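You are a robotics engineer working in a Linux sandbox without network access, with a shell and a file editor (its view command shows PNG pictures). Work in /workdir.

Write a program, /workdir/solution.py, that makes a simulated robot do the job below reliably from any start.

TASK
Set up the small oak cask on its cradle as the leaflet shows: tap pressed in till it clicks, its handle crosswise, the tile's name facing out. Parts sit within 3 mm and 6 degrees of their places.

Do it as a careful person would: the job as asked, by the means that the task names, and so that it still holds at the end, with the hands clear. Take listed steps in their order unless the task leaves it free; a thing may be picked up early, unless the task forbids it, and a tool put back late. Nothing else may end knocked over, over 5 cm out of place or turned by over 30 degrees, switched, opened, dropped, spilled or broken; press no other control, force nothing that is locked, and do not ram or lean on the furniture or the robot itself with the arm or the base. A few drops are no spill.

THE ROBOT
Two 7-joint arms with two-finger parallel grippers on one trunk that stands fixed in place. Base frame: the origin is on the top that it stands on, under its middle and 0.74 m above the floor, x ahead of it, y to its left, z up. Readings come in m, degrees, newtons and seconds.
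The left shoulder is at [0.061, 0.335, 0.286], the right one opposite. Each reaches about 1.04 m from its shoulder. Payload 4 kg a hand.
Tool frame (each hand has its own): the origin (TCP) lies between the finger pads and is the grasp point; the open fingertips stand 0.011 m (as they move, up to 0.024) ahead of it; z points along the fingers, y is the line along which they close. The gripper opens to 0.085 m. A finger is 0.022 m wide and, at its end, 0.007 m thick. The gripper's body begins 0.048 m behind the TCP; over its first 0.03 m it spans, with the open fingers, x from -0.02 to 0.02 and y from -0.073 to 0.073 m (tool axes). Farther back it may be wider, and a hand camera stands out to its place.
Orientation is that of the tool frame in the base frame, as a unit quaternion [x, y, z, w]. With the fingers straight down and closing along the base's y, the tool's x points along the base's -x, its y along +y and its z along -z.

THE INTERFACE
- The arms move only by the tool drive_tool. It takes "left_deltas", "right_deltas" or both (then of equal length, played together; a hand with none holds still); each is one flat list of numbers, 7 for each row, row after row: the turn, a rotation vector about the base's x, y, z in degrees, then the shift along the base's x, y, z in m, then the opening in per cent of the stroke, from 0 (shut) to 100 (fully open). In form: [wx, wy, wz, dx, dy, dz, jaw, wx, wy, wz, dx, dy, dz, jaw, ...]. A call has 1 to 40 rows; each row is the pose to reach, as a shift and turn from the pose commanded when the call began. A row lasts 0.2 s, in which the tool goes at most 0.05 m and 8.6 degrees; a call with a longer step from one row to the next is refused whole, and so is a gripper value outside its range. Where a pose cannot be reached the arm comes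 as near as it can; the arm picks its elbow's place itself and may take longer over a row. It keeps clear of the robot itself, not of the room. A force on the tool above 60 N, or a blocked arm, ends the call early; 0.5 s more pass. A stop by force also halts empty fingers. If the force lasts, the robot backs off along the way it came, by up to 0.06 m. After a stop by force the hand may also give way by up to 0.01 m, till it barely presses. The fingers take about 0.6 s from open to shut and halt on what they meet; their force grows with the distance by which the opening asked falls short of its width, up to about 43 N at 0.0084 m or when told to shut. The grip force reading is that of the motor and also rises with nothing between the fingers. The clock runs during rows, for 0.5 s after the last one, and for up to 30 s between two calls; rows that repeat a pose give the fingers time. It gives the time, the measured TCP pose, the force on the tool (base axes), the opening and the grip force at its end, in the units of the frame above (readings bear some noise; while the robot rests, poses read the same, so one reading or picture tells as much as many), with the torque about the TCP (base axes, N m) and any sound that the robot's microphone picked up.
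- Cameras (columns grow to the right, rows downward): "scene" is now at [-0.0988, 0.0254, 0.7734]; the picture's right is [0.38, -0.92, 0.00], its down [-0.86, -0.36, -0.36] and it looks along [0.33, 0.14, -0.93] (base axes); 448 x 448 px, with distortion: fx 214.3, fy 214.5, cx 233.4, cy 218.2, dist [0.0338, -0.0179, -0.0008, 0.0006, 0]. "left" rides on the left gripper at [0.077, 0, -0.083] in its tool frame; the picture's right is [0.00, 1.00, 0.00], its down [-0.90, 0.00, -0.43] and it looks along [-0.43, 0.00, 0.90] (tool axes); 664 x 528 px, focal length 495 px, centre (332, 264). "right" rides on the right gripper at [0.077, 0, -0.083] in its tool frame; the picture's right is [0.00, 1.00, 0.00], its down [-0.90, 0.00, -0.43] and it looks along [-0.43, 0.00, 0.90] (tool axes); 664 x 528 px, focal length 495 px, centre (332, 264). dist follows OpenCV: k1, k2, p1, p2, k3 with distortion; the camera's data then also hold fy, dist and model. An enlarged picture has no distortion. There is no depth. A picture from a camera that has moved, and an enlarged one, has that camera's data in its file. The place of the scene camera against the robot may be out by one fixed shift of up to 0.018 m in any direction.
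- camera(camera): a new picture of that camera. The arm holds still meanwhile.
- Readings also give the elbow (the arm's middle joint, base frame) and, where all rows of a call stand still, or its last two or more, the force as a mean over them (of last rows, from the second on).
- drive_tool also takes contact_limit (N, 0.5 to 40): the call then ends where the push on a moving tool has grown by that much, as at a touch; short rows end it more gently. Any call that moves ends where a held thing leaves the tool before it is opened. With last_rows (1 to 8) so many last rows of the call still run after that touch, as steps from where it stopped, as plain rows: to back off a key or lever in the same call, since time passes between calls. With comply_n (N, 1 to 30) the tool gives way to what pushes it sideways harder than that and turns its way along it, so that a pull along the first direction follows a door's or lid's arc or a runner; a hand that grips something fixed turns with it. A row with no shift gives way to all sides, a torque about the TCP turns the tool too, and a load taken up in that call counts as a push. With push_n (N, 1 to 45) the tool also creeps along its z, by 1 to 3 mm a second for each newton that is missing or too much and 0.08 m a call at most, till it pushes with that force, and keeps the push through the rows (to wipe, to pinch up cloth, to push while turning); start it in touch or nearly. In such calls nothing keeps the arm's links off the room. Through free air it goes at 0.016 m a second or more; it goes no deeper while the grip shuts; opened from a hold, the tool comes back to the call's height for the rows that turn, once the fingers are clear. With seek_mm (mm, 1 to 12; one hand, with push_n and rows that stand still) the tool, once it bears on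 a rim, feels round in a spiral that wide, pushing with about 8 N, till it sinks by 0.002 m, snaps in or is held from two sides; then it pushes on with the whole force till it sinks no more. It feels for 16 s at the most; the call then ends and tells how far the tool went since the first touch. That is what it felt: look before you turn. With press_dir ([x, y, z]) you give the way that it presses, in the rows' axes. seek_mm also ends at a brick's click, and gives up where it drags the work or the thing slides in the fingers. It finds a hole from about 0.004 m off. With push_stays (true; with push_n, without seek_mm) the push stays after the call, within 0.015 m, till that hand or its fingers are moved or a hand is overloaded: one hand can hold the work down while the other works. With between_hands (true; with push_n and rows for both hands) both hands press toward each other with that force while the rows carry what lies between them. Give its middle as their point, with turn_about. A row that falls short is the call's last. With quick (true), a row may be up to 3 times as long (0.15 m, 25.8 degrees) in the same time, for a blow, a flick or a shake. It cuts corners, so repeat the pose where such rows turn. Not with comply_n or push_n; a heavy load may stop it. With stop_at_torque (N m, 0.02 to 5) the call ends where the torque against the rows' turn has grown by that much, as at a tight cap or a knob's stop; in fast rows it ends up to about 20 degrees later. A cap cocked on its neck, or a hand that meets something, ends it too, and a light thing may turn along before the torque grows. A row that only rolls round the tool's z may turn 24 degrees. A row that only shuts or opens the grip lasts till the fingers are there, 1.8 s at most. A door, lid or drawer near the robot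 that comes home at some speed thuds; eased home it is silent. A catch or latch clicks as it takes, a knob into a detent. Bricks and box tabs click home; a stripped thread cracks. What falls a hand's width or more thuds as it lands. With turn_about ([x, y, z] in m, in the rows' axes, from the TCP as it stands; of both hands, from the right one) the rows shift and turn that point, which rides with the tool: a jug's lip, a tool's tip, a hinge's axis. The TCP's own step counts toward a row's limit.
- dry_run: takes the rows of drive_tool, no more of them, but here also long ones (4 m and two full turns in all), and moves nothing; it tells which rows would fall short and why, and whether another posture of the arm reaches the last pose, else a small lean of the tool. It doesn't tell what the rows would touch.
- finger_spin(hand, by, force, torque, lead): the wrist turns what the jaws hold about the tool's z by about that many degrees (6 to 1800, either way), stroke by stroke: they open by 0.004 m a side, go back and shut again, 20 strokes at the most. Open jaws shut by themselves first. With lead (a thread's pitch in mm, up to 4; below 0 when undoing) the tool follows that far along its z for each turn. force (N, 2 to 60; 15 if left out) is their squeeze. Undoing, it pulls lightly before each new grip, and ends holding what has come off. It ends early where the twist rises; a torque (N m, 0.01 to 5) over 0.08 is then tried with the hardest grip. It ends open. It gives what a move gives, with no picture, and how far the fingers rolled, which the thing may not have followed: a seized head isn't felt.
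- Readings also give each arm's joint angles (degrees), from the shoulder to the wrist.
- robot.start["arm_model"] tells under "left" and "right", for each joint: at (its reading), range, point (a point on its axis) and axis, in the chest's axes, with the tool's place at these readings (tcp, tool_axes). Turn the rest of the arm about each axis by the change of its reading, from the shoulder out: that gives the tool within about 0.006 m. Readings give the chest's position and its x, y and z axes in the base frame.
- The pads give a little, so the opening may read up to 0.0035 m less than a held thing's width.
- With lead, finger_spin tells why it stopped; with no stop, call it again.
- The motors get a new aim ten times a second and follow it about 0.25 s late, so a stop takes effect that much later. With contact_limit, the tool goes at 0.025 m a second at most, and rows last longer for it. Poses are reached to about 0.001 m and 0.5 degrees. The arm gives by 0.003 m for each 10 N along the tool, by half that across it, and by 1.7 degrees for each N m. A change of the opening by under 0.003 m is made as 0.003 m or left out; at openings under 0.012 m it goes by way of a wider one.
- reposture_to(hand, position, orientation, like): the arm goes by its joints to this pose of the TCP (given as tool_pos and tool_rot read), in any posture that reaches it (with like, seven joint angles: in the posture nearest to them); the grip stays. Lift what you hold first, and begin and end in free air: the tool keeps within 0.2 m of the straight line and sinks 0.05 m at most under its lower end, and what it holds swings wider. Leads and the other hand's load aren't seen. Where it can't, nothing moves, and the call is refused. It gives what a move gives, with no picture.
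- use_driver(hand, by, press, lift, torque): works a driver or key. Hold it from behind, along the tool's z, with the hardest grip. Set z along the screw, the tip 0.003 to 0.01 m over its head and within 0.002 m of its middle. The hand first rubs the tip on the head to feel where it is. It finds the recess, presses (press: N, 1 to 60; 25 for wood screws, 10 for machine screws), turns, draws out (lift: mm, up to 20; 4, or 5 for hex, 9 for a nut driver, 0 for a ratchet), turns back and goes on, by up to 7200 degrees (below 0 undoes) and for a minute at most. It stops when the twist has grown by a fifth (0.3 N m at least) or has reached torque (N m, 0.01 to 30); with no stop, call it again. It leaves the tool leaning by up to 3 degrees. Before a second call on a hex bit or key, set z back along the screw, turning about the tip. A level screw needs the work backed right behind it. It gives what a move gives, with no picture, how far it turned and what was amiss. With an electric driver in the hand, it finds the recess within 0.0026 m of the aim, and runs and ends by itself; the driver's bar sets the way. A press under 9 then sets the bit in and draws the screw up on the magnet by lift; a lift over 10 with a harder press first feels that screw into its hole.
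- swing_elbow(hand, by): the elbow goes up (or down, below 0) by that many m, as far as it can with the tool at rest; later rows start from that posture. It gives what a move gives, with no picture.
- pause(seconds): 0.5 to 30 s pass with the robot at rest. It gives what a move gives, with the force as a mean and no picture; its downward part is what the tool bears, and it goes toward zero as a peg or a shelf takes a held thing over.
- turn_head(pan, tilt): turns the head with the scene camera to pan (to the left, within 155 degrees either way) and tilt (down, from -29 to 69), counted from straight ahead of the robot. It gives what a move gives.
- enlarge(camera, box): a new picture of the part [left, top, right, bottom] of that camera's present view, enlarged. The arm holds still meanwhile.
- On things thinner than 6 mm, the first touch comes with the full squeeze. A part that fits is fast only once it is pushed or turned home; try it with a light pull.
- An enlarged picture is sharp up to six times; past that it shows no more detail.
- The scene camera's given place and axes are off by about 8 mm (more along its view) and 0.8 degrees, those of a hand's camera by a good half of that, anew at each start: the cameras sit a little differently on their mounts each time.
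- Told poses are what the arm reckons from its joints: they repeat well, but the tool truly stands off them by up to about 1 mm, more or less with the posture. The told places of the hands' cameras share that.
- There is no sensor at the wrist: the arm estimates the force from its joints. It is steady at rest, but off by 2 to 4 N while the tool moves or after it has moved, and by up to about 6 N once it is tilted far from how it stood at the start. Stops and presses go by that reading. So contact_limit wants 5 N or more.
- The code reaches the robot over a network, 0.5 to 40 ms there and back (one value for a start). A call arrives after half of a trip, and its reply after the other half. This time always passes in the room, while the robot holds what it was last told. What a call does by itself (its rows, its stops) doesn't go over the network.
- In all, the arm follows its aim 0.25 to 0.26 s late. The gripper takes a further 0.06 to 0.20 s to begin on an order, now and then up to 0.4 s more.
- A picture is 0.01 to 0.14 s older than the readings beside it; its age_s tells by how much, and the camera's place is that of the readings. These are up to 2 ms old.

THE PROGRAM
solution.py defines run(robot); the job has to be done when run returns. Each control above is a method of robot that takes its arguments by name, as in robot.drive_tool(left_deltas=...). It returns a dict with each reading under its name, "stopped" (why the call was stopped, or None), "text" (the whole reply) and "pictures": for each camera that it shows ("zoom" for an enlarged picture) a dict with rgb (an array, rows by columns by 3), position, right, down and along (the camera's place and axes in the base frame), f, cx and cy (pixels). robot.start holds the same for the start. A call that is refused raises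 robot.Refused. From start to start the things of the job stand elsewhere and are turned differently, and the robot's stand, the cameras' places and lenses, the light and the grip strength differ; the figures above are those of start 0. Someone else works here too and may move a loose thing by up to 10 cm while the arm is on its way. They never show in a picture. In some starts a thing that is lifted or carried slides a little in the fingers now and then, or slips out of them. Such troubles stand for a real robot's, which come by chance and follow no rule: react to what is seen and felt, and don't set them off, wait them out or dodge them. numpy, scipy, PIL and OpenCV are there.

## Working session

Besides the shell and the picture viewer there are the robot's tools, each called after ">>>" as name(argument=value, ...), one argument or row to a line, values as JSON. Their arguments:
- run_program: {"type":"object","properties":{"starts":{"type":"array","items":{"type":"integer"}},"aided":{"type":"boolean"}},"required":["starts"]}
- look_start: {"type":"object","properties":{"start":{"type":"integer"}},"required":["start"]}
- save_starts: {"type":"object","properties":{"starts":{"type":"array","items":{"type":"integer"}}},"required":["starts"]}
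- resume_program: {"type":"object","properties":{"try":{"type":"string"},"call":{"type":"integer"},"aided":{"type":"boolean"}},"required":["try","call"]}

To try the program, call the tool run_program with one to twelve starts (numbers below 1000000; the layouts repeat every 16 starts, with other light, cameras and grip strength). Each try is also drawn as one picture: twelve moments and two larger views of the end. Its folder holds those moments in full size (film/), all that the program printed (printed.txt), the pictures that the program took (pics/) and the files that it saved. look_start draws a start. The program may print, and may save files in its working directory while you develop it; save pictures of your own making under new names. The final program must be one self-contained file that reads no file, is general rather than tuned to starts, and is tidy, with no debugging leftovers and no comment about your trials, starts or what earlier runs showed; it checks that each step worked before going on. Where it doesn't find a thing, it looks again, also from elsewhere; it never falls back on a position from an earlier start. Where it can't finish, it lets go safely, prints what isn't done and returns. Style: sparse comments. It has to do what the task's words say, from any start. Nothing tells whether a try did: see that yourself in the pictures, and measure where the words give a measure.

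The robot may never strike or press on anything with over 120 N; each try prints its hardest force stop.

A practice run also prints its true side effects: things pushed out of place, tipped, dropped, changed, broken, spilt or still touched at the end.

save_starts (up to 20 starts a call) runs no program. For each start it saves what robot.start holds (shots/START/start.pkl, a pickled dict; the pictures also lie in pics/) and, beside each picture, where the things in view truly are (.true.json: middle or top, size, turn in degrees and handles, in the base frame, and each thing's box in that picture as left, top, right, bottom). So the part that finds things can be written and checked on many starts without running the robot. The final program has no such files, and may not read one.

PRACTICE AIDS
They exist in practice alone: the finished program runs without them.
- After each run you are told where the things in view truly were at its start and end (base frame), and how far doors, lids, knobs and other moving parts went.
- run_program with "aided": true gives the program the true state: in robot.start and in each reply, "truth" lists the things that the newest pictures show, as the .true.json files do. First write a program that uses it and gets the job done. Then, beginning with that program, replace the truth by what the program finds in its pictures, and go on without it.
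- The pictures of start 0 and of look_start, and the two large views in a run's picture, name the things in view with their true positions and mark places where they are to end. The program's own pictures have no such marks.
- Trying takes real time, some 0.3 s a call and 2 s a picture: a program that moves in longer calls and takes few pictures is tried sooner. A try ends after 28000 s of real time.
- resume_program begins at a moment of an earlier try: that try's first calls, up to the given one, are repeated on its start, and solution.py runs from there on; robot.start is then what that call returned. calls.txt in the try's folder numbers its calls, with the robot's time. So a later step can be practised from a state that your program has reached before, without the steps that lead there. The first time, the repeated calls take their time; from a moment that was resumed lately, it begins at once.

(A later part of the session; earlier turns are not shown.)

```bash
cd /workdir && cat src/50_bench.py src/65_cask.py src/70_run.py
```

```text
# ---------------------------------------------------------------- what is on the bench

STANDING = (3, 3, 0.05, 0.05, 0.05, 2)
CHOCKED = (3, 3, 1, 0.05, 0.05, 2)
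SEATED = (0.7, 0.7, 0.4, 1.5, 1.5, 1.5)
LOOSE = (1.5, 1.5, 2, 3, 3, 3)
BLUE, BROWN, PALE = (-2, -0.35), (0.12, 1.2), (-0.7, 0.6)
UPRIGHT = np.eye(4)
UNSEEN = shift(0, 0, -1)
SEEN = 0.42


class Part(Body):
    """A thing of the job: it lies on the bench in one of its rest poses, sits in a seat of its parent, or is held."""

    def __init__(self, name, shape, warmth, rests=(UPRIGHT,), parent=None, seat=UNSEEN):
        super().__init__(shape, seat, SEATED if parent else STANDING, parent)
        self.name, self.warmth, self.rests = name, warmth, rests

    @property
    def held(self):
        return isinstance(self.parent, Hand)

    def sit(self, parent, seat, sigma):
        now = inv(parent.place) @ self.place
        self.expect(parent, seat, sigma)
        self.T = now

    def come_loose(self):
        self.expect(None, self.place, LOOSE)

    def stand(self, T):
        """Takes T, put square on the bench, as its pose."""
        rest = min(self.rests, key=lambda rest: apart(pose(rest[:3, :3]), pose(T[:3, :3]))[1])
        self.expect(None, flat(T[0, 3], T[1, 3], yaw_of(T @ inv(rest))) @ rest, STANDING)


def fixtures(start):
    """The camera pole's foot and the arms' columns."""
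    s = Shape(20)
    s.lathe([(47, 0), (47, 30), (38, 31), (38, 80)])
    s.box((-100, 78), (-30, 30), (78, 96), at=turn(EZ, start.get('head pan, tilt', [0])[0]))
    s.lathe([(30, 96), (22, 400)], at=shift(-0.02, 0, 0))
    for y in (0.33, -0.33):
        s.lathe([(48, 0), (48, 200), (62, 230), (62, 340)], at=shift(0.06, y, 0))
    return Body(s.finish(), np.eye(4))


class Bench:
    """The hands, the parts, and what the cameras have shown of them."""

    def __init__(self, robot):
        self.readings = dict(robot.start, sounds=[])
        self.left = Hand(robot, 'left', self.readings, hover(30, 0, (0.36, 0.64, 0.3)))
        self.right = Hand(robot, 'right', self.readings, hover(30, 0, (0.4, -0.25, 0.3)))
        self.fixtures = fixtures(robot.start)
        self.cradle = Part('cradle', cradle_shape(), BROWN, turned(UPRIGHT, 5, 90))
        self.cask = Part('cask', cask_shape(), BROWN, turned(shift(0, 0, 0.0743), 8, 176))
        self.cup = Part('cup', cup_shape(), (0.55, 2))
        self.tile_holder = Part('tile holder', holder_shape(150), BLUE, turned(UPRIGHT, 6, 180, 90))
        self.tap_holder = Part('tap holder', holder_shape(210), BLUE, turned(UPRIGHT, 5, 180, 90))
        self.tile = Part('tile', tile_shape(), PALE, parent=self.tile_holder, seat=shift(-0.03, 0, 0.014))
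        self.peg = Part('vent peg', peg_shape(), BROWN, parent=self.tile_holder, seat=shift(0.045, 0, 0.013))
        self.tap = Part('tap', tap_shape(), PALE, parent=self.tap_holder,
                        seat=flat(-0.0345, 0, 180, 0.0365) @ turn(EY, 2))
        self.handle = Part('handle', handle_shape(), BROWN, parent=self.tap_holder, seat=shift(0.02, 0, 0.01))
        self.bung = Part('bung', bung_shape(), PALE, parent=self.tap_holder, seat=shift(0.075, 0, 0.014))
        self.parts = [self.cradle, self.cask, self.cup, self.tile_holder, self.tap_holder,
                      self.tile, self.tap, self.handle, self.bung, self.peg]

    def clearance(self, points, without=(), weights=1):
        """The least distance of these points from the bench and what is on it, up to 0.03 m."""
        room = np.minimum(points[:, 2], 0.03)
        for body in (self.fixtures, *self.parts):
            local = carry(inv(body.place), points)
            near = ((local > body.shape.low - 0.03) & (local < body.shape.high + 0.03)).all(1)
            if body not in without and near.any():
                room[near] = np.minimum(room[near], -body.shape.depth(local[near]) * MM)
        return (room * weights).min()

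    def room_for(self, tool, width, without=()):
        points, weights = hull(width)
        return self.clearance(carry(tool, points), without, weights)

    def room_along(self, way, width, without=()):
        return min(self.room_for(T, width, without) for T in interpolate(way, 0.012, 6))

    def in_sight(self, tool, point, without=()):
        eye = (tool @ CAMERA)[:3, 3]
        return not any(body.shape.hides(carry(inv(body.place), eye), carry(inv(body.place), [point]))[0]
                       for body in (self.fixtures, *self.parts) if body not in without)

    def study(self, view, *wanted):
        """Fits these parts, and what they sit on, to a picture; gives each one's agreement with it."""
        parts = list(dict.fromkeys(link for part in wanted for link in part.chain))
        shown = []
        for part in parts:
            before = part.T
            if part is part.chain[0]:
                part.prior = before
            follow = follow_slide if part.parent is view.hand else follow_sag if part.held else lock_on
            if follow(view, part, self.parts) > 0.4:
                shown.append(part)
            else:
                part.T = before
        fit([(view, part) for part in shown], [*parts, view.slack], self.parts, (3, 2, 2))
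        view.hand.bias = inv(view.hand.told) @ view.tool
        return {part: agreement(view, part, self.parts) for part in parts}

    def see(self, hand, *wanted, on=None):
        """Takes a picture in which these parts have to show about where they are expected, and what they go on."""
        scores = self.study(hand.look(), *filter(None, (on, *wanted)))
        if on and max(scores[link] for link in on.chain) < SEEN:
            raise Missing(on)
        for part in wanted:
            if scores[part] < SEEN:
                raise Missing(part)

    def discover(self, view, part, centre, radius):
        score, T = search(view, part, part.rests, centre, radius)
        if score > 0.68:
            part.stand(T)
        return score > 0.68

    def survey(self, hand, wanted, viewpoints):
        """Finds each wanted part about the middle of its area, and with the same pictures the camera's mount."""
        views, missing = [], dict(wanted)
        for viewpoint in viewpoints:
            hand.travel([gaze(*viewpoint)])
            views.append(hand.look())
            if len(views) == 1:
                seat_camera(views[0])
            missing = {part: area for part, area in missing.items() if not self.discover(views[-1], part, *area)}
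            if not missing and len(views) > 2:
                break
        else:
            raise Trouble(f'found no {" or ".join(part.name for part in missing)}')
        pairs = [(view, part) for view in views for part in wanted]
        fit(pairs, [*wanted, *(view.slack for view in views)], self.parts, (8, 5))
        pairs = [pair for pair in pairs if agreement(*pair, self.parts) > 0.5] + [(view, view.fingers) for view in views]
        fit(pairs, [hand.mount, *wanted, *(view.slack for view in views)], self.parts, (4, 3, 2, 2))
        for part in wanted:
            self.face_round(part, views)

    def face_round(self, holder, views):
        """Turns a holder end for end where the parts in it then agree better with the pictures."""
        def score(T):
            holder.stand(T)
            return sum(agreement(view, part, self.parts) for view in views for part in self.parts if part.parent is holder)

        holder.stand(max((holder.T, holder.T @ turn(EZ, 180)), key=score))

    def viewpoints(self, hand, target, distance, sides, slants):
        """Those poses looking at target that the arm can take in free air."""
        poses = [gaze(target, distance, side, slant) for slant in slants for side in sides]
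        return [T for T in poses if hand.arm.follow([T])[1] > -5 and self.room_for(T, 0.085) > 0.025]
    # ------------------------------------------------------------ the cask

    def plan_cask(self):
        """Picks how far the fingers on the rim are slewed to the front; gives their pose on the cask and the path."""
        cask, seat, plans = self.cask.place, self.cradle.T @ SADDLE, []

        def room(*way):
            return min(self.room_along(way, 0.024) / MM, 8)

        for slew in range(10, 56, 5):
            hold = rim_grip(slew)
            start, end = cask @ hold, seat @ inv(HALF_SAG) @ hold
            carried = [T @ inv(HALF_SAG) @ hold for T in (*way_up(cask), *way_over(cask, seat))]
            least, near = max(((room(T, start), T) for T in (cask @ shift(x, -0.024, 0) @ hold for x in (0, 0.008, -0.008))),
                              key=itemgetter(0))
            least = min(least, self.room_for(end, 0.01, (self.cask,)) / MM)
            for swing, out in ((0, 0), (8, 0.01), (0, -0.01), (20, 0.03)) if least > 0 else ():
                via = pose((turn(EZ, swing) @ near)[:3, :3], near[:3, 3] + [out, 0, 0.075])
                path = [above(seat @ hold, 0.125), via, near, start, *carried, end]
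                worth = self.right.arm.follow(path)[1]
                if worth > -50 and (clear := min(least, room(*path[:3]))) > 0:
                    plans.append((2 * clear + min(worth, 5) - abs(slew - 30) / 4, hold, path))
        if not plans:
            raise Trouble('no room to take the cask')
        return max(plans, key=itemgetter(0))[1:]

    def take_cask(self):
        """Pinches the top of the rim at the blind end, since the belly is too wide for the jaws."""
        hand, cask = self.right, self.cask
        hold, path = self.plan_cask()
        hand.open(0.024)
        hand.travel(path)
        self.left.travel([gaze(carry(self.cradle.T, (0, 0.04, 0.11)), 0.34, 65, 45)])
        hand.move(path[1])
        self.see(hand, cask)
        hand.move(cask.place @ hold @ inv(path[3]) @ path[2], step=0.02)
        self.see(hand, cask)
        try:
            hand.move(cask.place @ hold, step=0.004, contact_limit=10)
            self.see(hand, cask)
            hand.open(0)
            if abs(hand.width - 0.01) > 0.003:
                raise Trouble('missed the cask')
        except Trouble:
            self.leave_rim()
            raise

    def leave_rim(self):
        self.right.open(0.024)
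        self.right.reach(shift(-0.03 * self.cask.place[:3, 1]) @ self.right.place, step=0.006)

    def carry_cask(self):
        """Hangs the cask over and lowers it on its heel; the wedge-shaped rim hinges in the pinch, by up to SAG."""
        hand, cask = self.right, self.cask
        rest, pinch, width = cask.place, inv(hand.place) @ cask.place, hand.width
        cask.expect(hand, pinch @ SAG, PINCHED)

        def follow(relation, *way, **how):
            hand.move(*(T @ inv(relation) for T in way), **how)

        follow(pinch @ HALF_SAG, *way_up(rest), step=0.007, swing=2.5)
        if hand.width < width - 0.0008:
            follow(pinch @ HALF_SAG, *way_up(rest)[-2::-1], rest, step=0.007, swing=2.5)
            cask.expect(None, rest, LOOSE)
            raise Trouble('the cask slid in the pinch')
        follow(pinch @ HALF_SAG, *way_over(rest, self.cradle.T @ SADDLE), step=0.015, swing=3)
        self.study(self.left.look(), self.cradle, cask)
        sunk = -np.degrees(untwist(inv(pinch @ HALF_SAG) @ cask.T)[3])
        cask.expect(hand, cask.T @ RIM @ turn(EX, sunk) @ inv(RIM), PINCHED)
        follow(cask.T, *(tipped(self.cradle.T @ SADDLE, degrees) for degrees in (25, 16, 7)), step=0.006, swing=2)
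        self.study(self.left.look(), self.cradle, cask)
        follow(cask.T, above(self.cradle.T @ SADDLE, 0.001), step=0.003, swing=1.5)
        hand.reach(above(hand.place, -0.003), step=0.002)

    def seat_cask(self):
        cask = self.cask
        if cask.parent is not self.cradle:
            self.take_cask()
            try:
                self.carry_cask()
                cask.sit(self.cradle, SADDLE, (1, 3, 2, 2, 3, 2))
            except Trouble as trouble:
                if cask.held:
                    if self.right.width > 0.005:
                        self.right.reach(above(self.right.place, -0.15), step=0.005, contact_limit=5)
                    cask.come_loose()
                trouble.lost = cask
                raise
            finally:
                self.leave_rim()
            self.see(self.left, cask)
        error = untwist(inv(SADDLE) @ cask.T)
        if np.abs(error[[0, 2]]).max() > 0.002 or abs(error[1]) > 0.006 or apart(cask.T, SADDLE)[1] > 3.5:
            cask.come_loose()
            raise Trouble('the cask does not sit right')
        cask.sit(self.cradle, SADDLE, SADDLED)

    def hold_down(self):
        """Bears on the cask with open fingers, so that it neither slides nor tips under the other hand."""
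        hand, astride = self.right, grip(-90, 10, (0, -32, 51.3), 64)
        if not self.held_down:
            hand.open(0.064)
            hand.travel([back(self.cask.place @ astride, 0.06), self.cask.place @ astride])
            self.see(hand, self.cask)
            hand.move(above(self.cask.place @ astride, 0.008), step=0.012)
            hand.zero()
            self.held_down = True
            hand.reach(above(self.cask.place @ astride, -0.003), step=0.003)
        for _ in range(8):
            if np.linalg.norm(hand.load - HOLD_DOWN * EZ) < 5:
                return
            bear({hand: HOLD_DOWN * EZ})
        if hand.load[2] < HOLD_DOWN - 10:
            raise Trouble('could not hold the cask down')

    def let_up(self):
        if self.held_down:
            self.held_down = False
            self.right.reach(above(self.right.place, 0.005), step=0.0012, opening=0.074)

    def inspect(self, *parts):
        """Looks at the cradle from the front, where shifts along the cask show best."""
        self.park(self.right)
        self.left.open(0.085)
        self.left.travel([gaze(carry(self.cradle.T, (0, 0.03, 0.1)), 0.33, 10, 42)])
        self.see(self.left, self.cradle, *parts)

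    def centre_cask(self, tolerance=0.0016):
        """Pushes the cask along its saddles, by the top of a rim, till it lies in their middle."""
        hand = self.left
        for pushes in range(4):
            self.inspect(self.cask)
            offset = self.cask.T[1, 3]
            if abs(offset) < min(tolerance + 0.0003 * pushes, 0.0026):
                return
            end = np.sign(offset)
            touch = self.cradle.T @ SADDLE @ grip(90 * end, 0, (0, 91 * end, 41), 0)
            clear = shift(self.cradle.T[:3, 1] * (offset + 0.005 * end)) @ touch
            hand.open(0)
            hand.travel([above(clear, 0.04), touch])
            self.see(hand, self.cask)
            touch = self.cask.place @ grip(90 * end, 0, (0, 91 * end, 41), 0)
            hand.move(shift(self.cradle.T[:3, 1] * 0.005 * end) @ touch, step=0.01)
            hand.reach(shift(-self.cradle.T[:3, 1] * (offset + 0.0013 * end)) @ touch, step=0.001)
            hand.move(clear, step=0.003)
        raise Trouble('the cask is off the middle of the cradle')

    # ------------------------------------------------------------ troubles

    def spot(self, view, part, last):
        """Whether the view shows the part where it was, in its seat, or lying about."""
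        places, lying = [(part.parent, part.T)], LOOSE if part is self.cask else STANDING
        if part in self.fittings:
            places.append((self.fittings[part].support, self.fittings[part].seat))
        elif part is self.cask:
            places.append((self.cradle, SADDLE))
        for parent, T in places:
            part.expect(parent, T, LOOSE if parent else lying)
            if self.study(view, part)[part] > 0.65:
                return True
        if self.discover(view, part, last, 0.16):
            part.expect(None, part.T, lying)
            if self.study(view, part)[part] > 0.65:
                return True
        part.expect(*places[0], LOOSE if places[0][0] else lying)
        return False

    def find_again(self, part):
        """Looks from several sides for a part, and for what it sits on."""
        last = part.place[:3, 3] * [1, 1, 0]
        hand = self.left if last[1] > 0.3 else self.right
        for viewpoint in self.viewpoints(hand, last, 0.42, (0, 70, -70), (0, 20)):
            hand.travel([viewpoint])
            view = hand.look()
            if all(self.spot(view, link, last) for link in part.chain):
                return self.park(hand)
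        raise Trouble(f'lost the {part.name}')

    def recover(self, trouble):
        """Takes the hands out of the way, and looks for whatever has been moved or dropped."""
        lost = trouble.lost
        for part, job in self.fittings.items():
            if part.held and job.hand.width < job.grip.width / 2:
                part.come_loose()
                lost = part
        if apart(self.cask.T, SADDLE)[0] > 0.006 and self.cask.parent is self.cradle:
            lost = self.cask
        self.park(self.left)
        self.park(self.right)
        if lost:
            self.find_again(lost)

    def insist(self, step, *arguments):
        for _ in range(4):
            try:
                return step(*arguments)
            except Trouble as trouble:
                print(f'Trying again: {trouble}.')
                self.recover(trouble)
        return step(*arguments)

    def put_back(self, job):
        part, hand = job.part, job.hand
        hand.travel([above(job.source, 0.04) @ inv(part.T)])
        self.study(hand.look(), part)
        hand.reach(job.source @ inv(part.T), step=0.004, contact_limit=8)
        hand.open(job.grip.release)
        hand.reach(back(hand.place, 0.04), step=0.012)

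    def withdraw(self):
        """Puts whatever is held back where it came from, and takes the hands away."""
        for job in self.fittings.values():
            if job.part.held and job.hand.width > job.grip.width / 2:
                with suppress(Trouble):
                    self.park(self.other(job.hand))
                    self.put_back(job)
        for hand in (self.left, self.right):
            with suppress(Trouble):
                self.park(hand)

    def check_all(self):
        for part, job in self.fittings.items():
            if part.parent is not job.support or job.askew:
                self.fit_part(part)
        self.centre_cask(0.0022)
        self.see(self.left, *self.fittings)
        for job in self.fittings.values():
            self.confirm(job)


def run(robot):
    job = Job(robot)
    steps = [('finding the parts', job.look_round),
             ('finding the name on the tile', job.read_tile),
             ('the tile', job.fit_part, job.tile),
             ('the cup', job.fit_part, job.cup),
             ('the cask', job.seat_cask),
             ('the tap', job.fit_part, job.tap),
             ('the handle', job.fit_part, job.handle),
             ('centring the cask', job.centre_cask),
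             ('the bung', job.fit_part, job.bung),
             ('the vent peg', job.fit_part, job.peg),
             ('the last check', job.check_all)]
    try:
        while steps:
            job.insist(*steps[0][1:])
            del steps[0]
        print('The cask is set up.')
    except (Trouble, robot.Refused) as trouble:
        print(f'Gave up, since {trouble}. Not done: {", ".join(name for name, *_ in steps)}.')
    job.withdraw()
```

```bash
cd /workdir && cat src/00_geom.py src/10_shape.py src/30_fit.py
```

```text
"""Sets up the table cask: tile, cup, cask, tap, handle, bung and vent peg, in the leaflet's order."""
from contextlib import suppress
from dataclasses import dataclass
from functools import cached_property
from operator import itemgetter

import cv2
import numpy as np
from scipy.spatial import cKDTree
from scipy.spatial.transform import Rotation

MM = 0.001
EX, EY, EZ = np.eye(3)


class Trouble(Exception):
    """A step that could not be finished; lost is a part that has to be looked for again."""
    lost = None


class Missing(Trouble):
    def __init__(self, part):
        super().__init__(f'the {part.name} is not where it was expected')
        self.lost = None if part.held else part


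# ---------------------------------------------------------------- poses

def unit(v):
    v = np.asarray(v, float)
    return v / np.linalg.norm(v, axis=-1, keepdims=True)


def pose(R=None, p=(0, 0, 0)):
    T = np.eye(4)
    T[:3, :3] = np.eye(3) if R is None else R
    T[:3, 3] = p
    return T


def shift(*p):
    return pose(None, np.ravel(p))


def turn(axis, degrees):
    return pose(Rotation.from_rotvec(unit(axis) * degrees, degrees=True).as_matrix())


def twist(v):
    return pose(Rotation.from_rotvec(v[3:]).as_matrix(), v[:3])


def untwist(T):
    return np.r_[T[:3, 3], Rotation.from_matrix(T[:3, :3]).as_rotvec()]


def inv(T):
    return pose(T[:3, :3].T, -T[:3, :3].T @ T[:3, 3])


def adjoint(T):
    R = T[:3, :3]
    return np.block([[R, np.cross(T[:3, 3], R.T).T], [0 * R, R]])


def carry(T, P):
    return np.asarray(P, float) @ T[:3, :3].T + T[:3, 3]


def frame(z, x, p=(0, 0, 0)):
    z = unit(z)
    x = unit(x - z * np.dot(x, z))
    return pose(np.column_stack([x, np.cross(z, x), z]), p)


def flat(x, y, yaw=0.0, z=0.0):
    return shift(x, y, z) @ turn(EZ, yaw)


def yaw_of(T):
    return np.degrees(np.arctan2(T[1, 0], T[0, 0]))


def angle(a, b):
    return np.degrees(np.arccos(np.clip(unit(a) @ unit(b), -1, 1)))


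def apart(A, B):
    """Distance (m) and angle (degrees) between two poses."""
    v = untwist(inv(A) @ B)
    return np.linalg.norm(v[:3]), np.degrees(np.linalg.norm(v[3:]))


def between(A, B, t):
    w = Rotation.from_matrix(B[:3, :3] @ A[:3, :3].T).as_rotvec()
    return pose(Rotation.from_rotvec(w * t).as_matrix() @ A[:3, :3], A[:3, 3] + t * (B[:3, 3] - A[:3, 3]))


def interpolate(way, step, swing):
    """Poses along way, at most step (m) and swing (degrees) apart, and closer at either end."""
    marks = np.r_[0, np.cumsum([max(d / step, a / swing, 1e-6) for d, a in map(apart, way, way[1:])])]
    speed = np.ones(int(np.ceil(marks[-1])) + 2 * (marks[-1] > 1))
    speed[[0, -1]] = 0.5
    rows = []
    for s in np.interp(np.cumsum(speed) / speed.sum() * marks[-1], marks, range(len(way))):
        i = min(int(s), len(way) - 2)
        rows.append(between(way[i], way[i + 1], s - i))
    return rows


# ---------------------------------------------------------------- shapes (sizes in mm)

class Shape:
    """A part's edges and volume, in its own frame."""

    def __init__(self, spacing):
        self.spacing = spacing
        self.curves, self.cones, self.solids, self.hollows = [], [], [], []

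    def count(self, length):
        return max(2, int(length / self.spacing))

    def path(self, *corners, closed=False):
        corners = np.array(corners + corners[:1] * closed, float)
        for a, b in zip(corners, corners[1:]):
            n = self.count(np.linalg.norm(b - a))
            P = a + np.linspace(0, 1, 2 * n + 1)[1::2, None] * (b - a)
            self.curves.append((P * MM, np.tile(unit(b - a), (n, 1))))

    def arc(self, at, radius, height, first=0, last=360):
        n = self.count(radius * np.radians(last - first))
        a = np.radians(np.linspace(first, last, 2 * n + 1)[1::2])
        P = np.c_[radius * np.cos(a), radius * np.sin(a), np.full(n, height)]
        self.curves.append((carry(at, P * MM), np.c_[-np.sin(a), np.cos(a), 0 * a] @ at[:3, :3].T))

    def prism(self, outline, low, high, at=np.eye(4), hollow=False, edges='lhs'):
        """A convex outline (anticlockwise) drawn out along z; edges at its low and high end and its sides."""
        xy = np.array(outline, float)
        normal = unit(np.roll(xy, -1, 0) - xy) @ [[0, -1], [1, 0]]
        reach = (normal * xy).sum(1)

        def depth(P):
            Q = carry(inv(at), P) / MM
            return np.minimum((reach - Q[:, :2] @ normal.T).min(1), np.minimum(Q[:, 2] - low, high - Q[:, 2]))

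        (self.hollows if hollow else self.solids).append(depth)
        ends = [carry(at, np.c_[xy, np.full(len(xy), z)] * MM) / MM for z in (low, high)]
        for key, end in zip('lh', ends):
            if key in edges:
                self.path(*end, closed=True)
        if 's' in edges:
            for a, b in zip(*ends):
                self.path(a, b)

    def box(self, x, y, z, **how):
        self.prism([(x[0], y[0]), (x[1], y[0]), (x[1], y[1]), (x[0], y[1])], *z, **how)

    def lathe(self, profile, rings=(), at=np.eye(4), hollow=False):
        """A profile of (radius, height) turned about z; rings are the corners that show as circles."""
        r, z = np.array(profile, float).T

        def depth(P):
            Q = carry(inv(at), P) / MM
            side = np.interp(Q[:, 2], z, r) - np.hypot(Q[:, 0], Q[:, 1])
            return np.minimum(side, np.minimum(Q[:, 2] - z[0], z[-1] - Q[:, 2]))

        (self.hollows if hollow else self.solids).append(depth)
        for i in rings:
            self.arc(at, r[i], z[i])
        for i in range(len(r) - 1):
            if not hollow and z[i + 1] - z[i] > 1.5:
                n = self.count(z[i + 1] - z[i])
                self.cones.append((at, r[i] * MM, z[i] * MM, r[i + 1] * MM, z[i + 1] * MM, n))

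    def depth(self, P):
        """How many mm each point lies inside the part; below 0 outside."""
        d = np.max([f(P) for f in self.solids], axis=0)
        for f in self.hollows:
            d = np.minimum(d, -f(P))
        return d

    def edges(self, eye):
        """Points and directions of the creases, and of the outline as it is seen from eye."""
        curves = list(self.curves)
        for at, r0, z0, r1, z1, n in self.cones:
            e = carry(inv(at), eye)
            cosine = (r0 + (r1 - r0) / (z1 - z0) * (e[2] - z0)) / max(np.hypot(e[0], e[1]), 1e-6)
            if abs(cosine) < 0.97:
                for a in np.arctan2(e[1], e[0]) + np.arccos(cosine) * np.array([1, -1]):
                    A, B = carry(at, [[r * np.cos(a), r * np.sin(a), z] for r, z in ((r0, z0), (r1, z1))])
                    curves.append((A + np.linspace(0, 1, 2 * n + 1)[1::2, None] * (B - A), np.tile(unit(B - A), (n, 1))))
        return np.vstack([c[0] for c in curves]), np.vstack([c[1] for c in curves])

    def finish(self):
        P = np.vstack([self.edges(eye)[0] for eye in (EX + 0.1 * EY, EY + 0.1 * EZ, EZ + 0.1 * EX)])
        self.low, self.high = P.min(0) - 0.004, P.max(0) + 0.004
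        return self

    def hides(self, eye, P):
        """Which points the part hides from eye."""
        ray = unit(eye - P)
        with np.errstate(divide='ignore', invalid='ignore'):
            bounds = (np.array([self.low, self.high])[:, None] - P) / ray
        near = np.maximum(np.nanmax(bounds.min(0), axis=1), 0.0008)
        far = np.minimum(np.nanmin(bounds.max(0), axis=1), np.linalg.norm(eye - P, axis=1))
        hidden = far > near
        if hidden.any():
            t = near[hidden, None] + (far - near)[hidden, None] * np.linspace(0, 1, 32) ** 2
            Q = P[hidden, None] + t[..., None] * ray[hidden, None]
            hidden[hidden] = (self.depth(Q.reshape(-1, 3)).reshape(t.shape) > 0.15).any(1)
        return hidden


ALONG_X = frame(EX, EY)
ALONG_Y = frame(EY, EZ)


# ---------------------------------------------------------------- fitting shapes to pictures

CAMERA = frame([-np.sin(np.radians(25.5)), 0, np.cos(np.radians(25.5))], EY, [0.077, 0, -0.083])


class Body:
    """Something with a pose to be found: T is the estimate, drawn toward prior by sigma (mm, degrees).

    All three count in the frame of its parent: another body, a hand, or None for the base.
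    """

    def __init__(self, shape, T, sigma=(1,) * 6, parent=None):
        self.shape = shape
        self.expect(parent, T, sigma)

    def expect(self, parent, T, sigma):
        self.parent, self.T, self.prior = parent, T, T
        self.sigma = np.r_[np.array(sigma[:3]) * MM, np.radians(sigma[3:])]

    @property
    def place(self):
        return self.parent.place @ self.T if self.parent else self.T

    @property
    def chain(self):
        return [*self.parent.chain, self] if isinstance(self.parent, Body) else [self]


class View:
    """One picture with its camera; mount is the camera's error on its mount, slack the arm's at this pose."""

    def __init__(self, picture, hand):
        self.rgb = np.ascontiguousarray(picture['rgb'][..., :3])
        self.soft = cv2.GaussianBlur(self.rgb.astype(np.float32), (0, 0), 0.7)
        self.f, self.centre = picture['f'], np.array([picture['cx'], picture['cy']]) - 0.5
        axes = np.column_stack([picture[k] for k in ('right', 'down', 'along')])
        self.told = pose(Rotation.from_matrix(axes).as_matrix(), picture['position'])
        self.hand, self.mount = hand, hand.mount
        self.slack = Body(None, np.eye(4), (0.6, 0.6, 0.6, 0.12, 0.12, 0.12))
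        self.fingers = Body(fingers(hand.width), np.eye(4), parent=hand)

    @property
    def tool(self):
        return self.told @ self.slack.T @ inv(CAMERA)

    @property
    def camera(self):
        return self.told @ self.slack.T @ self.mount.T

    def seen(self, body):
        """The body's pose in the camera's frame."""
        if body.parent is self.hand:
            return inv(self.camera) @ self.tool @ body.T
        return inv(self.camera) @ body.place

    def pixels(self, Q):
        return self.f * Q[..., :2] / np.maximum(Q[..., 2:], 1e-3) + self.centre

    def project(self, P):
        return self.pixels(carry(inv(self.camera), P))

    def inside(self, uv, border=3):
        return ((uv > border) & (uv < np.array(self.rgb.shape[1::-1]) - 1 - border)).all(-1)

    def outline(self, body, others=(), whole=False):
        """The body's visible edge points: in its frame, in the picture, and their normals there."""
        M = self.seen(body)
        P, D = body.shape.edges(inv(M)[:3, 3])
        Q = carry(M, P)
        keep = (whole | self.inside(self.pixels(Q))) & (Q[:, 2] > 0.03)
        for other in {body} if whole and body.parent is not self.hand else {body, self.fingers, *others}:
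            back = inv(self.seen(other))
            keep[keep] = ~other.shape.hides(back[:3, 3], carry(back, Q[keep]))
        P, Q, D = P[keep], Q[keep], D[keep] @ M[:3, :3].T
        uv = self.pixels(Q)
        along = self.pixels(Q + 1e-4 * D) - uv
        keep = np.linalg.norm(along, axis=1) > 0.2e-4 * self.f / Q[:, 2]
        return P[keep], uv[keep], unit(along[keep]) @ [[0, 1], [-1, 0]]

    def telling(self, body, P, normal):
        """How much each edge point tells: all alike, but on a held part as much as it moves when that slides."""
        if body.parent is not self.hand:
            return np.ones(len(P))
        Q = carry(self.seen(body), P)
        g = np.c_[normal, -(normal * Q[:, :2]).sum(1) / Q[:, 2]] @ CAMERA[:3, :3].T
        return np.hypot(g[:, 0], g[:, 2]) + 0.1

    def profiles(self, uv, normal, steps):
        """Colours across each edge point."""
        grid = uv[:, None] + steps[:, None] * normal[:, None]
        side = 1.3 * normal[:, None, ::-1] * [1, -1]
        maps = [(grid + k * side).astype(np.float32) for k in (-1, 0, 1)]
        return sum(cv2.remap(self.soft, m, None, cv2.INTER_LINEAR, borderMode=cv2.BORDER_REPLICATE) for m in maps) / 3

    @cached_property
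    def warmth(self):
        """How much redder than the bench each pixel is."""
        ratio = np.log((self.soft[..., 0] + 4) / (self.soft[..., 2] + 4))
        pale = ratio[(ratio > -0.15) & (ratio < 0.55) & (self.soft[..., 1] > 0.5 * np.median(self.soft[..., 1]))]
        return cv2.blur(ratio - (np.median(pale) if pale.size else 0.25), (3, 3))

    @cached_property
    def ridges(self):
        """For eight directions, how clear an edge passes near each pixel."""
        gx, gy = (cv2.Sobel(np.sqrt(self.soft), cv2.CV_32F, *d, scale=1 / 8) for d in ((1, 0), (0, 1)))
        a, b = (gx * gx - gy * gy).sum(2), 2 * (gx * gy).sum(2)
        size = np.hypot(a, b) + 1e-9
        clear = size / (size + 0.2 ** 2)
        turns = np.arange(8) * np.pi / 4
        maps = [(clear * np.maximum((a * np.cos(t) + b * np.sin(t)) / size, 0) ** 2).astype(np.float32) for t in turns]
        return np.array([cv2.GaussianBlur(cv2.dilate(m, np.ones((5, 5))), (0, 0), 1.5) for m in maps])

    def sample(self, image, uv, *layer):
        u, v = np.moveaxis(np.clip(np.rint(uv).astype(int), 0, np.array(self.rgb.shape[1::-1]) - 1), -1, 0)
        return image[(*layer, v, u)]

    def rate(self, body, shifts, points=80):
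        """How well the body's edges would agree for each of these shifts (camera axes)."""
        M = self.seen(body)
        P, _, normal = self.outline(body, whole=True)
        if len(P) < 12:
            return np.zeros(len(shifts))
        total = self.telling(body, P, normal).cumsum()
        some = np.searchsorted(total, (np.arange(points) + 0.5) / points * total[-1])
        layer = np.rint(np.arctan2(normal[some, 1], normal[some, 0]) * 8 / np.pi).astype(int) % 8
        uv = self.pixels(carry(M, P[some]) + shifts[:, None])
        return np.where(self.inside(uv), self.sample(self.ridges, uv, layer), 0.25).mean(1)

    def edges_near(self, uv, normal, reach):
        """For each point, the offset of the likeliest edge within reach (pixels) and how clear it is, 0 to 1."""
        steps = np.arange(-2 * int(reach) - 3, 2 * int(reach) + 4) / 2
        colour = self.profiles(uv, normal, steps)
        slope = np.linalg.norm(colour[:, 2:] - colour[:, :-2], axis=2)
        before, here, after = slope[:, :-2], slope[:, 1:-1], slope[:, 2:]
        score = np.sqrt(here) * ((here >= before) & (here > after)) * np.exp(-(steps[2:-2] / reach) ** 2)
        at = np.arange(len(uv)), score.argmax(1)
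        bend = np.minimum(before[at] - 2 * here[at] + after[at], -1e-6)
        offset = steps[2:-2][at[1]] + np.clip(0.25 * (before[at] - after[at]) / bend, -0.25, 0.25)
        contrast = here[at] * np.sqrt(110 / (colour[:, 2:-2][at].mean(1) + 10))
        return offset, np.clip((contrast - 4) / 12, 0, 1) * (score[at] > 0)


def crowded(uv, normal):
    """Points with another edge of the model close beside them."""
    pairs = cKDTree(uv).query_pairs(5.0, output_type='ndarray')
    i, j = pairs.T
    across = np.abs(((uv[j] - uv[i]) * normal[i]).sum(1))
    close = (across > 1.0) & (across < 3.5) & (np.abs((normal[i] * normal[j]).sum(1)) > 0.9)
    return np.isin(np.arange(len(uv)), pairs[close])


def match(view, body, others, reach):
    P, uv, normal = view.outline(body, others)
    if len(P) < 6:
        return None
    offset, clear = view.edges_near(uv, normal, reach)
    weight = clear * np.where(crowded(uv, normal), 0.15, 1)
    return P, uv + offset[:, None] * normal, normal, weight * min(1, 120 / max(weight.sum(), 1))


def linearise(view, body, P, target, normal):
    """Errors of matched points in pixels, and their slopes for a motion of the body and of the camera."""
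    M = view.seen(body)
    Q = carry(M, P)
    error = ((target - view.pixels(Q)) * normal).sum(1)
    g = view.f / Q[:, 2:] * np.c_[normal, -(normal * Q[:, :2]).sum(1) / Q[:, 2]]
    own = g @ M[:3, :3]
    return error, np.c_[own, np.cross(P, own)], -np.c_[g, np.cross(Q, g)]


def fit(pairs, free, others=(), reaches=(8, 5, 3, 2)):
    """Moves the free bodies (parts, mounts, slacks) till the edges agree for each pair of view and body."""
    column = {body: slice(6 * i, 6 * i + 6) for i, body in enumerate(free)}
    size = 6 * len(column)
    for reach in reaches:
        found = [(view, body, match(view, body, others, reach)) for view, body in pairs]
        for scale in (0.6 * reach, 0.35 * reach, 0.25 * reach):
            H, b = np.zeros((size, size)), np.zeros(size)
            for body, c in column.items():
                root = np.kron(np.eye(2), body.T[:3, :3]) / body.sigma[:, None]
                H[c, c] += root.T @ root
                b[c] += root.T @ root @ untwist(inv(body.T) @ body.prior)
            for view, body, matched in found:
                if matched is None:
                    continue
                error, by_body, by_camera = linearise(view, body, *matched[:3])
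                weight = matched[3] / (1 + (error / scale) ** 2) ** 2
                J = np.zeros((len(error), size))
                slopes = {link: by_body @ adjoint(inv(body.place) @ link.place) for link in body.chain}
                slopes.update({view.mount: by_camera, view.slack: by_camera * (body.parent is not view.hand)})
                for what in slopes.keys() & column.keys():
                    J[:, column[what]] = slopes[what]
                H += J.T @ (J * weight[:, None])
                b += J.T @ (weight * error)
            step = np.linalg.solve(H, b)
            for body, c in column.items():
                body.T = body.T @ twist(step[c])


def agreement(view, body, others=()):
    """The share of the body's visible edge points that lie on an edge of the picture."""
    P, uv, normal = view.outline(body, others)
    if len(uv) < 12:
        return 0.0
    offset, clear = view.edges_near(uv, normal, 3)
    return np.average((np.abs(offset) < 1.3) & (clear > 0.1), weights=view.telling(body, P, normal))
```

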